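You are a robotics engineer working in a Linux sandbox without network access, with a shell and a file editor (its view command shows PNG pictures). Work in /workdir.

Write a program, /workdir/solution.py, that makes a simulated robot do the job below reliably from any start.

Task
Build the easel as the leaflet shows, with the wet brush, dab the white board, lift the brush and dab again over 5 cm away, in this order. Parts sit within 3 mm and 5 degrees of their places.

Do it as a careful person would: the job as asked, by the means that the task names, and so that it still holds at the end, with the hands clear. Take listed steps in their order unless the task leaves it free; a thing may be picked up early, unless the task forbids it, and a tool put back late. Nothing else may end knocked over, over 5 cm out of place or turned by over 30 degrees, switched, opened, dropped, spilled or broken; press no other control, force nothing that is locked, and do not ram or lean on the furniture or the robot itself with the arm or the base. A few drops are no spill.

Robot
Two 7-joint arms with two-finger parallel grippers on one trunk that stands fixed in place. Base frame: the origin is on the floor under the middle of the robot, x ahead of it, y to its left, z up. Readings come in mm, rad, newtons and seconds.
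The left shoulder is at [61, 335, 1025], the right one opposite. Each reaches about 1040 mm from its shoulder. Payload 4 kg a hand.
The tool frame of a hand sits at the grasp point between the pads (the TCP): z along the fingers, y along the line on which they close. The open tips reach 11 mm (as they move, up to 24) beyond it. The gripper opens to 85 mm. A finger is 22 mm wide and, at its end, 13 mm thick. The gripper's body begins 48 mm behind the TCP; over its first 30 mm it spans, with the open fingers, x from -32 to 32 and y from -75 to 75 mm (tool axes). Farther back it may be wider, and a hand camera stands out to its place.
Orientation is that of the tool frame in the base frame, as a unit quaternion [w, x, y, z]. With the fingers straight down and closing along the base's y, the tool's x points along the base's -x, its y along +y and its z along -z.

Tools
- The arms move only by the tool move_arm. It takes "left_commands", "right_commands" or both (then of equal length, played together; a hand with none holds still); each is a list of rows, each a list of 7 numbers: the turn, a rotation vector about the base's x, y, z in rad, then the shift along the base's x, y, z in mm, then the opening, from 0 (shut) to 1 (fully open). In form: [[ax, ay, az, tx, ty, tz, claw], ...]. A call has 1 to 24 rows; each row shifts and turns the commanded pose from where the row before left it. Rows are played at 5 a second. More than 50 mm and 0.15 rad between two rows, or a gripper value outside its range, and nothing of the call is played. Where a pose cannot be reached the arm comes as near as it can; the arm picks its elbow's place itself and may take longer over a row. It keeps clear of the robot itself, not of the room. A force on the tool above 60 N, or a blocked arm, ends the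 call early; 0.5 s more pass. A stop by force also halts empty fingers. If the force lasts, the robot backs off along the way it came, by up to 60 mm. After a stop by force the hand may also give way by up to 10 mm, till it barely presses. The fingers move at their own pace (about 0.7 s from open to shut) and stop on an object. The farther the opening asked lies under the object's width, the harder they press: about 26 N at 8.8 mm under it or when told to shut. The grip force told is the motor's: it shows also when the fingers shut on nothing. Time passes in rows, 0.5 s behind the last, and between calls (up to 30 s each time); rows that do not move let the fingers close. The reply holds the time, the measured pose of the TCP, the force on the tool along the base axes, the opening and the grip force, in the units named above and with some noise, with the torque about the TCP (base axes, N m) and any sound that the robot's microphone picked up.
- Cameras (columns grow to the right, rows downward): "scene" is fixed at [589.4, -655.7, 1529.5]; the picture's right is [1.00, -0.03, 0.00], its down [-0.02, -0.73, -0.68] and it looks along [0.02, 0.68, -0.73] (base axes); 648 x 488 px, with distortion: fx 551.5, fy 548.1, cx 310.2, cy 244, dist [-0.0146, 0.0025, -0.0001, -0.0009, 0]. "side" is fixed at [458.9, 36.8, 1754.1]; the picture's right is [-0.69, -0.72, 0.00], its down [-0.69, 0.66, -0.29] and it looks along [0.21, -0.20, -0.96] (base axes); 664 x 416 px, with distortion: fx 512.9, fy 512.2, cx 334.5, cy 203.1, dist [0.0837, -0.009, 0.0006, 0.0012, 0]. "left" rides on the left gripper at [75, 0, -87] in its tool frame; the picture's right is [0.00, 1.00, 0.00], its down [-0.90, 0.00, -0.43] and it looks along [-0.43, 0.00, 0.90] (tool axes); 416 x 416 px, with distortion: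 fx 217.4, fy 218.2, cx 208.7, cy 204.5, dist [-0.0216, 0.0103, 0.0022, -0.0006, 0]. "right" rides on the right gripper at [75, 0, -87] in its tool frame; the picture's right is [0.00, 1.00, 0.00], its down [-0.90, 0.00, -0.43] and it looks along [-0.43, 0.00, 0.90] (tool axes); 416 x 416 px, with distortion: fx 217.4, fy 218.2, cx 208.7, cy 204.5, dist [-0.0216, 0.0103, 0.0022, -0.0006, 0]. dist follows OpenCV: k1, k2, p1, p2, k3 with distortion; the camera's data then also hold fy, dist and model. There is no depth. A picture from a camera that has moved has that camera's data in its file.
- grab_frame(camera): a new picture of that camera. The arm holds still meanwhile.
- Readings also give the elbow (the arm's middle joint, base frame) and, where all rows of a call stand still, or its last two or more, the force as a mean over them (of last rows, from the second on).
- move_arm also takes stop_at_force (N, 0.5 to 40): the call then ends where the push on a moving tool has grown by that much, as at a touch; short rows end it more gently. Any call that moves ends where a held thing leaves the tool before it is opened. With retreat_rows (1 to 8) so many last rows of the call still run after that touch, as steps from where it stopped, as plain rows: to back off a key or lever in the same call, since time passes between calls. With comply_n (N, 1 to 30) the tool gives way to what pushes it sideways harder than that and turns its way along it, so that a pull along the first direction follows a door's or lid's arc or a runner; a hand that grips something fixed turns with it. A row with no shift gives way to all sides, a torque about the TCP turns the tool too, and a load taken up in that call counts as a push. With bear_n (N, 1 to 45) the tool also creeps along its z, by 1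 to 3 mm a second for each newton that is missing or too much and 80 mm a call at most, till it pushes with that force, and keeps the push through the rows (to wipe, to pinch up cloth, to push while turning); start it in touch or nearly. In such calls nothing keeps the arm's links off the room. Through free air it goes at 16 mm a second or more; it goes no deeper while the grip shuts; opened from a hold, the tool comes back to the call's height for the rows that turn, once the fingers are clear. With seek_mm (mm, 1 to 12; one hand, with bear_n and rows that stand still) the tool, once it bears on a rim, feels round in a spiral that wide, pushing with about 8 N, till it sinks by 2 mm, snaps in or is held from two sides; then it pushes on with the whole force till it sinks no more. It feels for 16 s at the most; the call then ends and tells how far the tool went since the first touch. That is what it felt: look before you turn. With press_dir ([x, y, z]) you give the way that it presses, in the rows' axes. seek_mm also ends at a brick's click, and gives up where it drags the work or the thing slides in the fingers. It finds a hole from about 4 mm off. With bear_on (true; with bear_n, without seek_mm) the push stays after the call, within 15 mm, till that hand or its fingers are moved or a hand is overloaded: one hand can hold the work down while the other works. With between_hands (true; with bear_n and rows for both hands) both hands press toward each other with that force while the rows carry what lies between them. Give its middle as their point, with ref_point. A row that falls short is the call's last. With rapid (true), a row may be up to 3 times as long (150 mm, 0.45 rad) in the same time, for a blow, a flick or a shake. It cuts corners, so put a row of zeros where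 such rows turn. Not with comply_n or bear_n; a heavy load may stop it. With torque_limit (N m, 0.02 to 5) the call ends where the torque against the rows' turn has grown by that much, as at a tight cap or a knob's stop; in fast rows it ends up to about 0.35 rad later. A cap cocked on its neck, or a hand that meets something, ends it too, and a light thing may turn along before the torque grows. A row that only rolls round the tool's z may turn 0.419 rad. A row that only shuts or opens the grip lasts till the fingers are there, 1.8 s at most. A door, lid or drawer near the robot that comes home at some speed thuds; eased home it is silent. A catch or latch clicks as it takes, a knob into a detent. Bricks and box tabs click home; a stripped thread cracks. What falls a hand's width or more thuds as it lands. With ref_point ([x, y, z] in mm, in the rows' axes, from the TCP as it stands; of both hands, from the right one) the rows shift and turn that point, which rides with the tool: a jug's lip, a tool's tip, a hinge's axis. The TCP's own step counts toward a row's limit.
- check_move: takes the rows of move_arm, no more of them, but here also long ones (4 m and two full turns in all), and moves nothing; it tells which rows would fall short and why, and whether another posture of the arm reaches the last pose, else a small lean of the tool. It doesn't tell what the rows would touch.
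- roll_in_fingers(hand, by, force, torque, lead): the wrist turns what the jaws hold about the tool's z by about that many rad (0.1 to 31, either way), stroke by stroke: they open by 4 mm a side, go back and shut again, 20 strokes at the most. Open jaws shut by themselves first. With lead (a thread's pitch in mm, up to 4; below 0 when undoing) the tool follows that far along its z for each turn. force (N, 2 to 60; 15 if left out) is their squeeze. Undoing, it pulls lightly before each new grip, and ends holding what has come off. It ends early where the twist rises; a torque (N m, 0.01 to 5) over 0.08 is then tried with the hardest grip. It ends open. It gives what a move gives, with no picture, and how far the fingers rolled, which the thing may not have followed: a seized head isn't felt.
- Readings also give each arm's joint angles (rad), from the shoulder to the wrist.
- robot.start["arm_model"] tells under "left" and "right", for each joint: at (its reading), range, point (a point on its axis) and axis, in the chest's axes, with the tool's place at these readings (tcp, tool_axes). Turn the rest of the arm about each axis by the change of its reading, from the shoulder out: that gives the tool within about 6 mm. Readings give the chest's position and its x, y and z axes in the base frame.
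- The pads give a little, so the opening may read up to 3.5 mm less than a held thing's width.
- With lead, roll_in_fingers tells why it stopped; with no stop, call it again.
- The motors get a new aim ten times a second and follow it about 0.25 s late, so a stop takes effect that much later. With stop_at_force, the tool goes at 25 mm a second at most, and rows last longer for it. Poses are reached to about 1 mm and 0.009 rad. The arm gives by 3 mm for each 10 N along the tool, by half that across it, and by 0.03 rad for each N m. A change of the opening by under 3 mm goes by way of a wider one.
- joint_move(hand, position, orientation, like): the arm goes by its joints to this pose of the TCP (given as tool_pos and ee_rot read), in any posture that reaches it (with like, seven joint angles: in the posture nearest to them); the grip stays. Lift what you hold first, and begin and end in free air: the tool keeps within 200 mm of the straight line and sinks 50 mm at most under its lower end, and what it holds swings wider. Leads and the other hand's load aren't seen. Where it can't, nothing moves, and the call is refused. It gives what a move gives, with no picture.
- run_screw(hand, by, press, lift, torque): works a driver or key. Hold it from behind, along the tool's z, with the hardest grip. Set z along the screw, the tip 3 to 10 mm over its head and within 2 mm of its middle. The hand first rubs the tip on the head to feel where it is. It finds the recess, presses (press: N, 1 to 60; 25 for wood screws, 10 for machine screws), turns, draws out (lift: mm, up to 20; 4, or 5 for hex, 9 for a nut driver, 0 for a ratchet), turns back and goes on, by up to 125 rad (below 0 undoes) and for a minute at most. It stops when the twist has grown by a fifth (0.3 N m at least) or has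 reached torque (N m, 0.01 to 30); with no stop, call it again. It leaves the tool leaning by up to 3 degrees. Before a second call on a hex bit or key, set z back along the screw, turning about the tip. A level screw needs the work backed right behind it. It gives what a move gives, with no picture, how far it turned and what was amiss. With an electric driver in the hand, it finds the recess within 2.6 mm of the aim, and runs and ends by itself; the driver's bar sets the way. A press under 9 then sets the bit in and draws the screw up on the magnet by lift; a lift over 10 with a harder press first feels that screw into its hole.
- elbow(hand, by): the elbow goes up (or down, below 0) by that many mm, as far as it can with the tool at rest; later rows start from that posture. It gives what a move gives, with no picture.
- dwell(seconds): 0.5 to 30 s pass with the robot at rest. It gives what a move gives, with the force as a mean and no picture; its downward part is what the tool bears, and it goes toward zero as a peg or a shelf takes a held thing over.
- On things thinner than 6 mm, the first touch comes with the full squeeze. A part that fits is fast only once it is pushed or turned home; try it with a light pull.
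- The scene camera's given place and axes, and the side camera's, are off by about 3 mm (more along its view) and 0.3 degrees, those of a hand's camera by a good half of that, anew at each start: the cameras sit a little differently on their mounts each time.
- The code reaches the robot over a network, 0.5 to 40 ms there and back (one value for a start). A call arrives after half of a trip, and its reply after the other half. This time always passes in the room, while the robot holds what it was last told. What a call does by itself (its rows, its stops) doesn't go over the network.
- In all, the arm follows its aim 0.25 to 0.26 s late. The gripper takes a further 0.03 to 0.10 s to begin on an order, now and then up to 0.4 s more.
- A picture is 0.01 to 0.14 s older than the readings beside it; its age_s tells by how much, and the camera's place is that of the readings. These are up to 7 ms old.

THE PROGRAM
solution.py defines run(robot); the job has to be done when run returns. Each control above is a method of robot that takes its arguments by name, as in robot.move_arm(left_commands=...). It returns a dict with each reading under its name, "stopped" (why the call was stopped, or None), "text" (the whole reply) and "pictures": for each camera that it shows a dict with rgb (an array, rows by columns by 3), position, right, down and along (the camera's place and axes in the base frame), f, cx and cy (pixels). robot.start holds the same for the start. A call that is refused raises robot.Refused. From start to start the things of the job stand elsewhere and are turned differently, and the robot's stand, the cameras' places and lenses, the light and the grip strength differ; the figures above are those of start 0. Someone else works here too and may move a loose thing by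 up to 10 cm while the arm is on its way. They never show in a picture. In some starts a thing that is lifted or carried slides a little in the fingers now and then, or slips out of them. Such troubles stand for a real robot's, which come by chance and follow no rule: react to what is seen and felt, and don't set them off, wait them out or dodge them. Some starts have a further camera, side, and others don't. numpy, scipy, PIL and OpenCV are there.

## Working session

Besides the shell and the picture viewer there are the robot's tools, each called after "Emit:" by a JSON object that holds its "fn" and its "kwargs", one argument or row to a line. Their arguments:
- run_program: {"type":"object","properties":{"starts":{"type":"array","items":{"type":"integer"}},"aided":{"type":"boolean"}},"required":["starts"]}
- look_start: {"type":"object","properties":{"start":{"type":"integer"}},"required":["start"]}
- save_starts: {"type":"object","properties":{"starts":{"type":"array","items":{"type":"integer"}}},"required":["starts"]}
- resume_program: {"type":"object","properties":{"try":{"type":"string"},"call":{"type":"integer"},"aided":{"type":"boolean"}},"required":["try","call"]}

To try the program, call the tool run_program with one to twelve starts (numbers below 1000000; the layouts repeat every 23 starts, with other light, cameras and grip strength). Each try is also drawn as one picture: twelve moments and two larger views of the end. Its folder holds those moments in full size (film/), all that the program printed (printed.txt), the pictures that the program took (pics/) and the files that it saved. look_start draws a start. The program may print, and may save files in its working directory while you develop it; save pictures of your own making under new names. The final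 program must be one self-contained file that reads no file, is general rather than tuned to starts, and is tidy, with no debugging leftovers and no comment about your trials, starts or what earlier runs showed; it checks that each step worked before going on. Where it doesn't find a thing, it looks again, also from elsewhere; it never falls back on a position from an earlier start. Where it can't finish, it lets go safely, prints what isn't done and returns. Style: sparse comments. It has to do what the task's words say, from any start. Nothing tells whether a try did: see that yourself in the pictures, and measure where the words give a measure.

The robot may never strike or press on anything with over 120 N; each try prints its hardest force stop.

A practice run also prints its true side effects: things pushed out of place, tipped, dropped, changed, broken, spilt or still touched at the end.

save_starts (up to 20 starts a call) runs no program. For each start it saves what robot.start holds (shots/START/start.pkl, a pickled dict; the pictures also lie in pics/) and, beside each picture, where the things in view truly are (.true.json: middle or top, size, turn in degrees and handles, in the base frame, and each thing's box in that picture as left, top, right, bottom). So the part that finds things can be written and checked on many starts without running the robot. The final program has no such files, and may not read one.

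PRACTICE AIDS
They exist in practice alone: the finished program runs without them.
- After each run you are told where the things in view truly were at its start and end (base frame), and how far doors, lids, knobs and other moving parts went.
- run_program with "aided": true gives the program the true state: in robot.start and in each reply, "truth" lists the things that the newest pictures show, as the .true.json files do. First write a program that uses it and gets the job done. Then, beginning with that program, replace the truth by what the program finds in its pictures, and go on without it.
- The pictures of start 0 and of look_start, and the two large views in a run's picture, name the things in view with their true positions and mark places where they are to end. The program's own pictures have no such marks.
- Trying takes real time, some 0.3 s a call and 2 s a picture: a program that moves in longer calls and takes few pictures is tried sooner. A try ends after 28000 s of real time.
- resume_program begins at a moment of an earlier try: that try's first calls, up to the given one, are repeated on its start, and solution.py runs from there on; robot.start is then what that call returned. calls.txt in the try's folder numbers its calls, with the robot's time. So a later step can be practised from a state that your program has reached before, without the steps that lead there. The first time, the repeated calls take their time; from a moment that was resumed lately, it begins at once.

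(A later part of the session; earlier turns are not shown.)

```bash
cd /workdir; ls; wc -l src/*.py; ls runs 2>/dev/null | tail -30
```

```text
__pycache__
dev
out
pics
runs
shots
solution.py
src
start0
   116 src/a_head.py
   256 src/b_shapes.py
   213 src/c_sight.py
   131 src/d_arm.py
   259 src/e_drive.py
   218 src/f_world.py
    93 src/f_x_slide.py
   194 src/g_job.py
   613 src/h_hands.py
  2093 total
037_start4
037_start6
038_start10
038_start16
039_start18
039_start21
039_start22
039_start3
039_start5
039_start7
040_start23
040_start24
040_start27
040_start29
040_start32
040_start33
040_start34
040_start35
041_start37
041_start39
041_start41
041_start42
041_start43
041_start44
041_start45
041_start48
041_start49
041_start51
041_start55
041_start58
```

```bash
cd /workdir; cat src/a_head.py src/b_shapes.py src/c_sight.py
```

```text
"""Build the easel from the leaflet, then dab its board twice with the wet brush.

Things are found by fitting their shapes to the pictures; every move is tried on a model
of the arms and the table first. Units are mm and rad, and poses are 4 x 4 matrices.
"""
import itertools
from collections import namedtuple
from contextlib import suppress
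from functools import partial

import cv2
import numpy as np
from scipy.ndimage import distance_transform_edt, grey_erosion, uniform_filter1d
from scipy.spatial import ConvexHull
from scipy.spatial.distance import cdist
from scipy.spatial.transform import Rotation

X, Y, Z = np.eye(3)
DEG = np.pi / 180


class Trouble(Exception):
    """A step did not work out."""


class NoWay(Trouble):
    """An arm cannot get where it was asked to; it has not moved."""


class Slipped(Trouble):
    """A held thing has left the fingers of an arm."""

    def __init__(self, arm, thing):
        super().__init__(f"the {thing.name} slipped out of the fingers")
        self.arm, self.thing = arm, thing


# ---------------------------------------------------------------- poses

def unit(v):
    v = np.asarray(v, float)
    return v / np.maximum(np.linalg.norm(v, axis=-1, keepdims=True), 1e-9)


def wrap(angle):
    return (angle + np.pi) % (2 * np.pi) - np.pi


def pose(place=(0, 0, 0), axes=None):
    T = np.eye(4)
    T[:3, 3] = place
    if axes is not None:
        T[:3, :3] = axes
    return T


def shift(*v):
    return pose(np.ravel(v))


def turn(vector, about=(0, 0, 0)):
    R = Rotation.from_rotvec(vector).as_matrix()
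    return pose(about - R @ about, R)


def flat(x, y, z, yaw):
    return shift(x, y, z) @ turn(Z * yaw)


def inv(T):
    return np.linalg.inv(T)


def apply(T, points):
    return np.asarray(points, float) @ T[:3, :3].T + T[:3, 3]


def yaw_of(T):
    return np.arctan2(T[1, 0], T[0, 0])


def rotvec(R):
    sine = (R[..., (2, 0, 1), (1, 2, 0)] - R[..., (1, 2, 0), (2, 0, 1)]) / 2
    angle = np.arctan2(np.linalg.norm(sine, axis=-1), (np.trace(R, axis1=-2, axis2=-1) - 1) / 2)
    if angle.max(initial=0) > 3.1:
        return Rotation.from_matrix(R.reshape(-1, 3, 3)).as_rotvec().reshape(R.shape[:-1])
    return sine / np.sinc(angle / np.pi)[..., None]


def gap(A, B):
    """Turn and shift, along the base's axes, that take A to B."""
    spin = rotvec(B[..., :3, :3] @ np.swapaxes(A[..., :3, :3], -1, -2))
    return np.concatenate([spin, B[..., :3, 3] - A[..., :3, 3]], -1)


def distance(A, B):
    d = gap(A, B)
    return np.linalg.norm(d[3:]), np.linalg.norm(d[:3])


def line(A, B, step=20.0, swing=0.08):
    d = gap(A, B)
    n = int(max(1, np.ceil(np.linalg.norm(d[3:]) / step), np.ceil(np.linalg.norm(d[:3]) / swing)))
    return [pose(A[:3, 3] + d[3:] * t, turn(d[:3] * t)[:3, :3] @ A[:3, :3])
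            for t in np.arange(1, n + 1) / n]


def tool(place, along, closing):
    z = unit(along)
    y = unit(closing - z * np.dot(closing, z))
    return pose(place, np.array([np.cross(y, z), y, z]).T)


def heading(azimuth, dip=0.0):
    return np.array([np.cos(azimuth) * np.cos(dip), np.sin(azimuth) * np.cos(dip), -np.sin(dip)])


# ---------------------------------------------------------------- shapes

def lattice(*axes):
    return np.array(list(itertools.product(*map(np.atleast_1d, axes))), float)


def box(x0, x1, y0, y1, z0, z1):
    return lattice((x0, x1), (y0, y1), (z0, z1))


def fence(x, y, z):
    return np.vstack([lattice((-x, x), np.linspace(-y, y, 6)[1:-1], z), lattice(np.linspace(-x, x, 6)[1:-1], (-y, y), z)])


def plate(outline, thickness):
    """A convex (y, z) outline, given a thickness along x."""
    return np.array([(x, y, z) for x in (-thickness / 2, thickness / 2) for y, z in outline], float)


def rod(y0, r0, y1, r1):
    return np.array([(r * np.cos(a), y, r * np.sin(a)) for y, r in ((y0, r0), (y1, r1)) for a in np.arange(12) * np.pi / 6])


def frame(x0, x1, y0, y1, z):
    return np.array([(x0, y0, z), (x1, y0, z), (x1, y1, z), (x0, y1, z)], float)


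def along_edge(a, b, spacing=3.0):
    n = max(1, int(np.linalg.norm(b - a) / spacing))
    return [np.r_[a + (b - a) * (i + 0.5) / n, unit(b - a)] for i in range(n)]


class Shape:
    """Convex solids and how they look.

    A tint is a mix of colours that drops across the outline, or across a loop drawn on the shape.
    A probe is a set of points, the shade expected there and a weight.
    """

    def __init__(self, tint, solids, probes, loop_tint=None, loops=()):
        self.corners, self.probes = np.vstack(solids), probes
        self.trust = 0.2 if tint == DULL else 1.0
        self.shade = probes[0][1]
        self.white = self.shade == WHITE
        faces, edges = [], []
        for corners in solids:
            planes = ConvexHull(corners).equations
            planes = planes[np.unique(planes.round(3) + 0.0, axis=0, return_index=True)[1]]
            faces.append(planes)
            on = np.abs(corners @ planes[:, :3].T + planes[:, 3]) < 1e-3
            for i, j in itertools.combinations(range(len(planes)), 2):
                ends = corners[on[:, i] & on[:, j]]
                if len(ends) > 1:
                    a = ends[np.linalg.norm(ends - ends[0], axis=1).argmax()]
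                    b = ends[np.linalg.norm(ends - a, axis=1).argmax()]
                    edges += [np.r_[e, planes[i, :3], planes[j, :3]] for e in along_edge(a, b)]
        most = max(map(len, faces))
        self.planes = np.array([f[np.arange(most) % len(f)] for f in faces])
        low, high = (np.array([end(corners, 0) for corners in solids]) for end in (np.min, np.max))
        self.boxes = (low + high) / 2, (high - low) / 2
        edges = np.array(edges)
        cells = np.unique(np.floor(edges[:, :3] / 9), axis=0, return_index=True)[1]
        self.balls = np.c_[edges[cells, :3], np.full(len(cells), 3.0)]
        drawn = [np.r_[e, np.zeros(6), loop_tint] for loop in loops for a, b in zip(loop, np.roll(loop, -1, 0))
                 for e in along_edge(a, b)]
        self.edges = np.array(drawn + [np.r_[e, tint] for e in edges if tint])
        self.centre = (self.corners.min(0) + self.corners.max(0)) / 2
        self.radius = np.linalg.norm(self.corners - self.centre, axis=1).max()

    def apart(self, A, B):
        """The farthest that a corner moves from one pose to the other."""
        return np.linalg.norm(apply(A, self.corners) - apply(B, self.corners), axis=1).max()

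    def clearance(self, points):
        """How far at least the points are from the shape; below zero inside it."""
        heights = points @ self.planes[..., :3].reshape(-1, 3).T + self.planes[..., 3].ravel()
        heights = heights.reshape(points.shape[:-1] + self.planes.shape[:2]).max(-1)
        beyond = np.maximum(np.abs(points[..., None, :] - self.boxes[0]) - self.boxes[1], 0)
        return np.where(heights < 0, heights, np.maximum(heights, np.sqrt(np.einsum("...i,...i", beyond, beyond)))).min(-1)

    def depth(self, origin, rays):
        """How many ray lengths from the origin each ray first meets the shape."""
        height = self.planes[..., :3] @ origin + self.planes[..., 3]
        slope = np.tensordot(rays, self.planes[..., :3], (1, 2)) + 1e-12
        t = -height / slope
        enter = np.where(slope < 0, t, -np.inf).max(-1)
        leave = np.where(slope > 0, t, np.inf).min(-1)
        return np.where((enter < leave) & (enter > 0), enter, np.inf).min(-1)


WHITE, DARK, BROWN, BLUE, TABLE = range(5)
COOL, BRIGHT, DIM, DULL = (-0.9, 0, 1.0), (0, 0.3, 0.4), (-0.9, -0.25, 0.4), (1.2, -1.2, -0.9)

# The foot's front, with the label, and a cheek's hook lie toward their own -y.
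FOOT_TOP, SLOT_X, TENON, LEAN = 18.0, 45.0, 12.0, 15 * DEG
FOOT = Shape(None, [box(-75, 75, -65, 65, 0, FOOT_TOP)],
             [(fence(68, 58, FOOT_TOP), WHITE, 1), (lattice((-25, 0, 25), (-30, 0, 30), FOOT_TOP), WHITE, 0.5),
              (lattice((-66, 66), (-56, 56), 21), WHITE, -0.3), (lattice((-45, 45), (-15, 0, 15), FOOT_TOP), WHITE, -0.3),
              (fence(86, 76, 9), WHITE, -1)],
             BRIGHT, [frame(-75, 75, -65, 65, FOOT_TOP)]
             + [frame(x - 3, x + 3, -24.5, 24.5, FOOT_TOP)[::-1] for x in (-SLOT_X, SLOT_X)])
CHEEK_POINTS = [(-24, 0), (24, 0), (24, 12), (-24, 12), (-43, 12), (45, 12), (45, 82), (33, 82), (33, 72),
                (27.5, 72), (27.5, 80.5), (26, 82), (5.7, 82), (19.7, 162), (7.6, 162), (-25, 42.2), (-30.7, 43.8),
                (-27, 58.4), (-29.3, 63.8), (-38.9, 63.8), (-12.7, 60.2), (-16.7, 20.2), (32.1, 20.2),
                (-4.1, 64), (37, 64), (37, 26.5)]
CHEEK_PIECES = [(0, 1, 2, 3), (4, 5, 22, 21), (5, 6, 7, 8, 24, 25), (22, 5, 25, 23, 20), (23, 24, 8, 9),
                (23, 9, 10, 11, 12), (20, 23, 12, 13, 14, 15), (4, 21, 20, 15), (4, 15, 16), (4, 16, 17, 18, 19)]
CHEEK = Shape(COOL, [plate([CHEEK_POINTS[i] for i in piece], 5) for piece in CHEEK_PIECES],
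              [(np.array([(0, -32, 24), (0, -34, 48), (0, -10, 72), (0, 18, 72), (0, 40, 72), (0, -2, 96), (0, 4, 120),
                          (0, 10, 144)]), WHITE, 1), (np.array([(0, -26, 120), (0, 32, 120), (0, -18, 144)]), WHITE, -0.3)])
BAR = Shape(DIM, [box(-2.5, 2.5, -62, 62, 10, 30)]
            + [box(-2.5, 2.5, a, b, 0, 10) for a, b in ((-62, -48), (-42, 42), (48, 62))],
            [(lattice(0, np.linspace(-56, 56, 8), 26), DARK, 1)], (0, 0.6, 0.8), [frame(-2.5, 2.5, -62, 62, 30)])
BOARD = Shape(COOL, [box(-2, 2, -76, 76, 0, 203)],
              [(np.vstack([lattice(0, (-68, 68), (14, 34, 54, 110, 190)), lattice(0, (-40, 0, 40), 54)]), WHITE, 1.5),
               (lattice(0, (-85, 85), (14, 34, 54)), WHITE, -0.7)])
TRAY = Shape(DULL, [box(-60, 60, -70, 70, 0, 18)], [(fence(53, 63, 18), BROWN, 1), (fence(72, 82, 9), BROWN, -0.5)])
BLOCK = Shape(DULL, [box(-35, 35, -55, 55, 0, 50)],
              [(lattice((-29, -8), (-48, 0, 48), (15, 45)), BROWN, 1.5), (lattice(-55, (-50, 0, 50), 15), TABLE, 0.5)])
TIP = 90.0
BRUSH = Shape(DIM, [rod(-90, 0.6, -84, 2.6), rod(-84, 2.6, -40, 4.7), rod(-40, 4.7, 15, 6), rod(15, 6, 42, 5.7), rod(42, 5.7, 80, 3.8),
                    rod(80, 3.8, TIP, 1)],
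              [(lattice(0, np.arange(-72, 40, 12), 0), DARK, 1), (lattice(0, (70, 76, 82), 0), BLUE, 0.5),
               (lattice((-13, 13), (-72, -20, 20, 76), 0), DARK, -0.7), (lattice((-13, 13), 76, 0), BLUE, -0.5)])
REST = Shape(DULL, [box(-22, 22, -50, 50, 0, 6)]
             + [box(x - 4, x + 4, y - 4, y + 4, 6, 30) for x in (-11.5, 11.5) for y in (-42, 42)],
             [(lattice((-16, 16), (-42, -14, 14, 42), 6), BROWN, 0.7), (fence(36, 62, 0), TABLE, 0.3)])

# Places in the foot's frame, and the brush's on its rest. The bar's and the board's own x is their normal.
CHEEK_PLACES = [shift(x, 0, FOOT_TOP - TENON) for x in (SLOT_X, -SLOT_X)]
BAR_PLACES = [flat(0, 30.25, FOOT_TOP - TENON + 62, yaw) for yaw in (np.pi / 2, -np.pi / 2)]
BOARD_PLACE = shift(0, -27.85, FOOT_TOP - TENON + 43) @ turn(-X * LEAN) @ turn(Z * np.pi / 2)
BRUSH_PLACE = shift(Z * 28)
DAB_HEIGHT = 90.0


def dab_pose(across, off, azimuth, dip):
    """The brush in the foot's frame, with its tip that far off the board's face."""
    spot = apply(BOARD_PLACE, (-2 - off, across, DAB_HEIGHT))
    return shift(spot) @ turn(Z * azimuth * DEG) @ turn(-X * dip * DEG) @ shift(-Y * TIP)


# A hold: the thing's pose in the tool frame, the width between the pads, the opening to come with,
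# how unwelcome it is, how far the closing fingers turn the thing where it stands, and how far
# the fingers go on beyond the pose, feeling for the table.
Hold = namedtuple("Hold", "grip span opening cost twist press", defaults=[0.0, 0.0])


def pinch(y, z, azimuth, dip, side):
    """A grip on the two faces of a plate, at that spot and pointing that way (degrees)."""
    return inv(tool((0, y, z), heading(azimuth * DEG, dip * DEG), side * X))


def pinches(shape, thickness):
    """Holds on a plate from all round."""
    holds, pad = [], lattice((-7, 0, 7), 0, (8, 14, 20))
    for dip, aside in lattice(np.arange(0, 360, 20), np.linspace(-0.6, 0.6, 7) * shape.radius):
        along = heading(np.pi / 2, dip * DEG)
        spots = shape.centre + np.cross(X, along) * aside + along * np.arange(-shape.radius - 25, shape.radius, 4)[:, None]
        grips = [pinch(y, z, 90, dip, 1) for _, y, z in spots]
        firm = [grip for grip in grips if np.mean(shape.clearance(apply(inv(grip), pad)) < 0) > 0.7]
        holds += [Hold(turn(Z * roll) @ grip, thickness, thickness + 14, 3 + np.linalg.norm(apply(grip, shape.centre)) / 50)
                  for grip in firm[:1] for roll in (0, np.pi)]
    return holds


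def rim_holds(spots, faces=(X, -X)):
    """Holds for a thing that lies flat, each across a width: (middle, closing direction, width, cost).

    A leaning hand takes it with the corners of its pads.
    """
    return [Hold(shift(np.clip(lean / 3, -8, 8), 0, tip_reach(width) + 2) @ turn(Y * lean * DEG)
                 @ inv(tool(middle, face, side * np.array(closing))),
                 width, width + 14, cost + abs(lean) / 10, press=7)
            for middle, closing, width, cost in spots for face in faces for side in (1, -1)
            for lean in (0, 12, -12, 24, -24, 36, -36)]


def tip_reach(width):
    return 24 - 13 * (width / 85) ** 2


def cheek_holds():
    return [Hold(shift(Z * 6) @ pinch((z - 102) / 4, z, 90, dip, side), 5, 14, abs(dip - 45) / 30 + (z - 74) / 30)
            for dip, z, side in lattice((62, 53, 44, 35), (74, 88), (1, -1))]


def bar_holds():
    return [Hold(pinch(way * off, 39, way * 90, dip, side), 5, 16, (90 - dip) / 40 + abs(off) / 40)
            for (dip, off), way, side in itertools.product(
                ((90, 0), (80, 0), (80, 12), (70, 12), (70, 22), (70, -15), (60, 22), (60, -15)), (1, -1), (1, -1))]


def board_holds():
    return [Hold(pinch(way * 79, z, -way * 90, dip, side), 4, min(85, 22 + 3.6 * twist),
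                 (twist / 11) ** 2 + abs(z - 100) / 90 * (0.3 + twist / 10), way * twist * DEG)
            for (dip, z), twist, way, side in itertools.product(
                ((10, 110), (25, 100), (40, 100), (25, 150), (45, 160), (55, 195)), (0, 4, 8, 11, 14, 17, 20), (1, -1), (1, -1))]


def brush_holds():
    return [Hold(pinch(y, 7, 90, dip, side), 11, 30, abs(dip - 70) / 40 + (side > 0) + (y > 0))
            for dip, side, y in lattice((108, 90, 75, 60), (1, -1), (-8, 18))]


# How a thing is handled: its usual holds and those for when it has fallen, how far it is lifted out,
# how deep it sinks into its place, where it may wait above, the force that ends the descent, how it is
# set off and tilted on the way in, the offsets to try if it catches, from where the other hand watches
# (degrees aside, dip, distance) and how far off it may be let go (degrees, then mm, in its own axes).
Way = namedtuple("Way", "holds other_holds lift depth hovers force entry misses watch slack")
UPRIGHT = heading(np.pi / 2, 12.5 * DEG)
CHEEK_WAY = Way(
    cheek_holds, lambda: pinches(CHEEK, 5) + rim_holds([((0, -0.2, 100), UPRIGHT, 18, 2), ((0, 4.3, 120), UPRIGHT, 16, 2.3),
                                                        ((0, 9.8, 145), UPRIGHT, 13.5, 2.6), ((0, 0, -1), Y, 48, 3),
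                                                        ((0, 39, 47), Z, 70, 3)]),
    85, TENON, [(0, 0, 64), (0, 0, 45), (0, 0, 26)], 9, np.eye(4),
    [(1.4, 0), (-1.4, 0), (0, 1.4), (0, -1.4)], (55, 35, 220), (3.5, 9, 9, 3, 3, 3))
BAR_WAY = Way(
    bar_holds, lambda: pinches(BAR, 5) + rim_holds([((0, y, 15), Z, 30, 2) for y in (-28, 28)]),
    45, 20, [(0, 10, 58), (0, 2, 44), (0, 0, 32)], 3, shift(Y * 4) @ turn(X * 3 * DEG, BAR_PLACES[0][:3, 3] + Z * 10),
    [(1.2, 0), (-1.2, 0), (0, 1), (2.2, 0), (-2.2, 0)], (25, 35, 230), (3.5, 9, 9, 3, 3, 3))
BOARD_WAY = Way(
    board_holds, lambda: pinches(BOARD, 4),
    80, 21, [(0, -14, 55), (0, -12, 40), (0, -6, 34)], 4, shift(-Y * 1.5),
    [(0, -1.5), (0, 1), (0, 0)], (5, 52, 300), (1.2, 9, 9, 4, 1.3, 3.5))
BRUSH_WAY = Way(
    brush_holds, lambda: rim_holds([((0, y, 0), X, 11, 1) for y in (-8, 18)], [-Z]),
    40, 8, [(0, 0, 40), (0, 0, 25), (0, 25, 40)], 3, np.eye(4),
    [(1.5, 0), (-1.5, 0)], (50, 30, 260), (5, 90, 5, 4, 10, 4))


class Thing:
    """A shape at a pose; while an arm holds it, the grip is its pose in the tool frame."""

    def __init__(self, name, shape, T, way=None):
        self.name, self.shape, self.T, self.way = name, shape, T, way
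        self.holder = self.grip = self.home = self.place = None
        self.matches, self.lost = [], False

    def at(self, *point):
        return apply(self.T, np.ravel(point))

    def pinched(self):
        """Whether it is held by its two faces rather than by its rim."""
        return abs(self.grip[1, 0]) > 0.9

    def has_slid(self, grip):
        """Whether the hand is well away from where it held the thing with that grip."""
        offset, angle = distance(inv(grip), inv(self.grip))
        return offset > 12 or angle > 6 * DEG

    def move(self, T):
        self.T = T
        if self.holder:
            self.grip = inv(self.holder.T) @ T

# ---------------------------------------------------------------- sight

WHITE_ON_TABLE = np.array([1.09, 1.17, 1.34])


def ramp(value, low, high):
    return np.clip((value - low) / (high - low), 0, 1)


def nudge(delta):
    return shift(delta[3:]) @ turn(delta[:3])


def sample(image, pixels):
    grid = pixels.reshape(len(pixels), -1, 2).astype(np.float32)
    values = cv2.remap(image, grid[..., 0], grid[..., 1], cv2.INTER_LINEAR, borderMode=cv2.BORDER_CONSTANT)
    return values.reshape(pixels.shape[:-1] + image.shape[2:])


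class Camera:
    """What is known of a camera's error on its mount: a turn and a shift in its own axes."""

    def __init__(self, degrees, mm):
        self.error = np.zeros(6)
        self.spread = np.repeat([degrees * DEG, mm], 3)
        self.table_colour = np.array([200.0, 183.0, 157.0])


class View:
    """One picture, with the hands as they stood. Colours are relative to the table's."""

    def __init__(self, picture, camera, world):
        axes = np.array([picture[name] for name in ("right", "down", "along")]).T
        self.given = pose(picture["position"], Rotation.from_matrix(axes).as_matrix())
        self.camera, self.world = camera, world
        self.K = np.array([[picture["f"], 0, picture["cx"]], [0, picture.get("fy", picture["f"]), picture["cy"]], [0, 0, 1.0]])
        self.dist = np.array(picture.get("dist", np.zeros(5)), float)
        self.hands = {arm: arm.T for arm in world.arms}
        rgb = np.asarray(picture["rgb"], np.float32)
        h, w = rgb.shape[:2]
        pixels = np.stack(np.meshgrid(np.arange(2, w, 4), np.arange(2, h, 4)), -1)
        rays = self.rays(pixels)
        covered = np.zeros(rays.shape[:2], bool)
        for arm in world.arms:
            centres, radii = arm.body()
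            for centre, radius in zip(centres - self.T[:3, 3], radii):
                if centre @ centre > (radius + 6) ** 2:
                    covered |= rays @ centre > np.sqrt(centre @ centre - radius ** 2)
        self.free = cv2.resize(1 - covered.astype(np.float32), (w, h))
        self.free[[0, 1, -2, -1]] = self.free[:, [0, 1, -2, -1]] = 0
        pixels, rays = pixels[~covered][::7], rays[~covered][::7]
        ground = self.on_level(rays, world.table)
        bare = (np.abs(ground[:, 0] - 740) < 190) & (np.abs(ground[:, 1]) < 500) & (rays[:, 2] < 0)
        bare &= np.isinf(self.depth(rays, world.things))
        if bare.sum() > 25:
            camera.table_colour = np.median(rgb[pixels[bare, 1], pixels[bare, 0]], 0)
        self.rgb = (rgb / camera.table_colour).astype(np.float32)
        self.burnt = ramp(rgb.min(-1), 245, 252)
        # In a bright picture, white has less room to stand out from the table.
        white = np.minimum(WHITE_ON_TABLE, 255 / camera.table_colour)
        self.contrast = np.clip((white[2] - white[0]) / (WHITE_ON_TABLE[2] - WHITE_ON_TABLE[0]), 0.35, 1)

    @property
    def T(self):
        return self.given @ nudge(self.camera.error)

    def rays(self, pixels):
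        plane = cv2.undistortPoints(pixels.reshape(-1, 1, 2).astype(float), self.K, self.dist)[:, 0]
        return unit(np.c_[plane, np.ones(len(plane))] @ self.T[:3, :3].T).reshape(pixels.shape[:-1] + (3,))

    def on_level(self, rays, z):
        return self.T[:3, 3] + rays * ((z - self.T[2, 3]) / np.minimum(rays[..., 2:], -1e-6))

    def project(self, points):
        p = apply(inv(self.T), points)
        depth = np.maximum(p[..., 2], 1e-3)
        x, y = np.clip(p[..., 0] / depth, -1.3, 1.3), np.clip(p[..., 1] / depth, -1.3, 1.3)
        r = x * x + y * y
        k1, k2, p1, p2, k3 = self.dist
        radial = 1 + r * (k1 + r * (k2 + r * k3))
        bent = [x * radial + 2 * p1 * x * y + p2 * (r + 2 * x * x), y * radial + p1 * (r + 2 * y * y) + 2 * p2 * x * y]
        return np.stack(bent, -1) * self.K[[0, 1], [0, 1]] + self.K[:2, 2]

    def place(self, thing):
        """Where the thing stood when the picture was taken."""
        return self.hands[thing.holder] @ thing.grip if thing.holder in self.hands else thing.T

    def depth(self, rays, things):
        depth = np.full(len(rays), np.inf)
        for thing in things:
            back = inv(self.place(thing))
            origin, local = apply(back, self.T[:3, 3]), rays @ back[:3, :3].T
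            toward = thing.shape.centre - origin
            near = toward @ toward - (unit(local) @ toward) ** 2 < thing.shape.radius ** 2
            depth[near] = np.minimum(depth[near], thing.shape.depth(origin, local[near]))
        return depth

    def sees(self, points, things):
        sight = points - self.T[:3, 3]
        clear = (1 - self.depth(sight, things)) * np.linalg.norm(sight, axis=1) < 2
        return clear & (sample(self.free, self.project(points)) > 0.9)

    def shades(self):
        """How white, dark, brown, blue and table-like each pixel is."""
        r, g, b = np.moveaxis(self.rgb, -1, 0)
        cool = (b - r) / (b + r + 0.05)
        blue = ramp(cool, 0.27, 0.38) * ramp(b - g, 0.25, 0.4)
        white = ramp(cool / self.contrast, 0.04, 0.1) * ramp(g, 0.6, 0.85) * (1 - blue)
        dark = (1 - ramp(r, 0.35, 0.65)) * ramp(cool, -0.06, 0.02) * (1 - blue)
        brown = (1 - ramp(cool, -0.06, -0.02)) * (1 - ramp(g, 0.7, 0.82))
        table = (1 - ramp(np.abs(cool), 0.05, 0.09)) * ramp(g, 0.7, 0.82) * (1 - np.maximum(white, self.burnt))
        return np.stack([white, dark, brown, blue, table], -1).astype(np.float32)

    def edges(self, thing, reach):
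        """Find the thing's edges near where they are expected.

        Returns the expected points, how far each shifts across its edge in the picture per mm
        that it moves, how many pixels out the edge was found, how sure that is, and how plain it should be.
        """
        T, eye = self.place(thing), self.T[:3, 3]
        edges = thing.shape.edges
        points = apply(T, edges[:, :3])
        tangent, first, second = (edges[:, i:i + 3] @ T[:3, :3].T for i in (3, 6, 9))
        sight = points - eye
        drawn = ~edges[:, 6:12].any(1)
        across = unit(np.cross(sight, tangent))
        across *= np.where(drawn, 1, np.sign(np.sum(across * (first + second), 1)))[:, None]
        keep = drawn | (np.sum(first * sight, 1) * np.sum(second * sight, 1) < 0)
        keep &= np.linalg.norm(np.cross(unit(sight), tangent), axis=1) > 0.25
        size = np.linalg.norm(sight, axis=1, keepdims=True) / self.K[0, 0]
        if keep.any():
            keep[keep] = self.sees((points + 0.3 * across)[keep], {thing, *self.world.things})
        for pixels in (1.0, 2.5):
            outside = np.isinf(self.depth((sight + across * size * pixels)[keep], [thing]))
            keep[keep] = (outside != drawn[keep]) | drawn.all()
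        if not keep.any():
            return np.zeros((0, 3)), np.zeros((0, 3)), np.zeros(0), np.zeros(0), np.zeros(0)
        alike = [other for other in self.world.things if other is not thing and other.shape.white and thing.shape.white]
        faint = np.isfinite(self.depth((sight + across * size * 2)[keep], alike))
        points, across, tangent = points[keep], across[keep], tangent[keep]
        behind = self.on_level(sight[keep], self.world.table)[:, 0]
        off_table = ~drawn[keep] & ((behind < self.world.edge + 5) | (behind > 960) | (sight[keep, 2] > 0))
        at = self.project(points)
        along = unit(self.project(points + tangent) - at)
        normal = along[:, ::-1] * (1, -1)
        gain = np.sum((self.project(points + across * 0.1) - at) * normal, 1, keepdims=True) * 10
        normal *= np.sign(gain)
        steps = np.arange(-reach - 1, reach + 1.01, 0.25)
        grid = at[:, None, None] + normal[:, None, None] * steps[:, None, None] + along[:, None, None] * np.arange(-1, 2)[:, None]
        profile = sample(self.rgb, grid).mean(2)
        change = profile[:, :-6] - profile[:, 6:]
        drop = np.sum(change * edges[keep, None, 12:], -1) / (self.contrast if thing.shape.white else 1)
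        drop[off_table] = 0.5 * np.linalg.norm(change[off_table], axis=-1)
        drop[faint] = 1.5 * np.abs(change[faint, :, 1])
        drop *= sample(self.free, grid[:, 3:-3, 1]) > 0.5
        steps = steps[3:-3]
        peak = (drop[:, 1:-1] >= drop[:, :-2]) & (drop[:, 1:-1] > drop[:, 2:])
        score = peak * np.sqrt(np.maximum(drop[:, 1:-1], 0)) * np.exp(-0.5 * (steps[1:-1] / reach) ** 2)
        best, rows = score.argmax(1) + 1, np.arange(len(at))
        height = drop[rows, best] * (score.max(1) > 0)
        share = np.maximum(0, drop - 0.6 * height[:, None]) * (np.abs(steps - steps[best, None]) < 1.3) + 1e-9
        plain = np.where(faint, 0.3, np.where(off_table, 0.6, 1.0))
        return points, across * np.abs(gain), share @ steps / share.sum(1) * (height > 0), ramp(height, 0.04, 0.16) * plain, plain


def fit(groups, views, freedom, cameras=(), reaches=(6, 4, 3, 2, 2)):
    """Move rigid groups of things, and the cameras named, till their edges match the pictures.

    The freedom is how far a group may be off: turns, then shifts, along its first thing's axes.
    Each thing is left with its matches: for each view, how many edge points fit and how many were in sight.
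    """
    items = [group[0] for group in groups] + list(cameras)
    spread = np.concatenate([freedom] * len(groups) + [camera.spread for camera in cameras])
    state = np.concatenate([np.zeros(6 * len(groups))] + [camera.error for camera in cameras])
    for reach in reaches:
        H, b = np.diag(spread ** -2.0), -state / spread ** 2
        for group in groups:
            for thing in group:
                thing.matches = []
                for view in views:
                    points, gain, offset, sure, plain = view.edges(thing, reach)
                    J = np.zeros((len(points), len(state)))
                    for item, T, sign in ((group[0], view.place(group[0]), 1), (view.camera, view.T, -1)):
                        if item in items:
                            k = 6 * items.index(item)
                            J[:, k:k + 6] = sign * np.c_[np.cross(points - T[:3, 3], gain) @ T[:3, :3], gain @ T[:3, :3]]
                    # Glare and blur move all of a thing's edges out or in alike.
                    glare = np.clip(np.median(np.r_[offset[sure > 0.5], 0]), -0.4, 0.9) * (reach < 4)
                    weight = sure * thing.shape.trust / (1 + ((offset - glare) / (0.3 * reach)) ** 2) / (0.5 * reach) ** 2
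                    total, pull = weight.sum() + 6, J.T @ weight
                    H += J.T @ (J * weight[:, None]) - np.outer(pull, pull) / total
                    b += J.T @ (offset * weight) - pull * (offset @ weight) / total
                    thing.matches.append((float(np.sum(sure * (np.abs(offset - glare) < 0.5 * reach))), plain.sum()))
        step = np.linalg.solve(H, b).reshape(-1, 6)
        state += step.ravel()
        for group, delta in zip(groups, step):
            carry(group, group[0].T @ nudge(delta))
        for camera, delta in zip(cameras, step[len(groups):]):
            camera.error = camera.error + delta
    return min(match(group) for group in groups)


def match(group):
    found, expected = sum(np.sum(thing.matches, 0) * np.sqrt(thing.shape.trust) for thing in group)
    return found / max(expected, 20)


def carry(group, T):
    """Put the first of the group at that pose; the others go with it."""
    change = T @ inv(group[0].T)
    for thing in group:
        thing.move(change @ thing.T)
```

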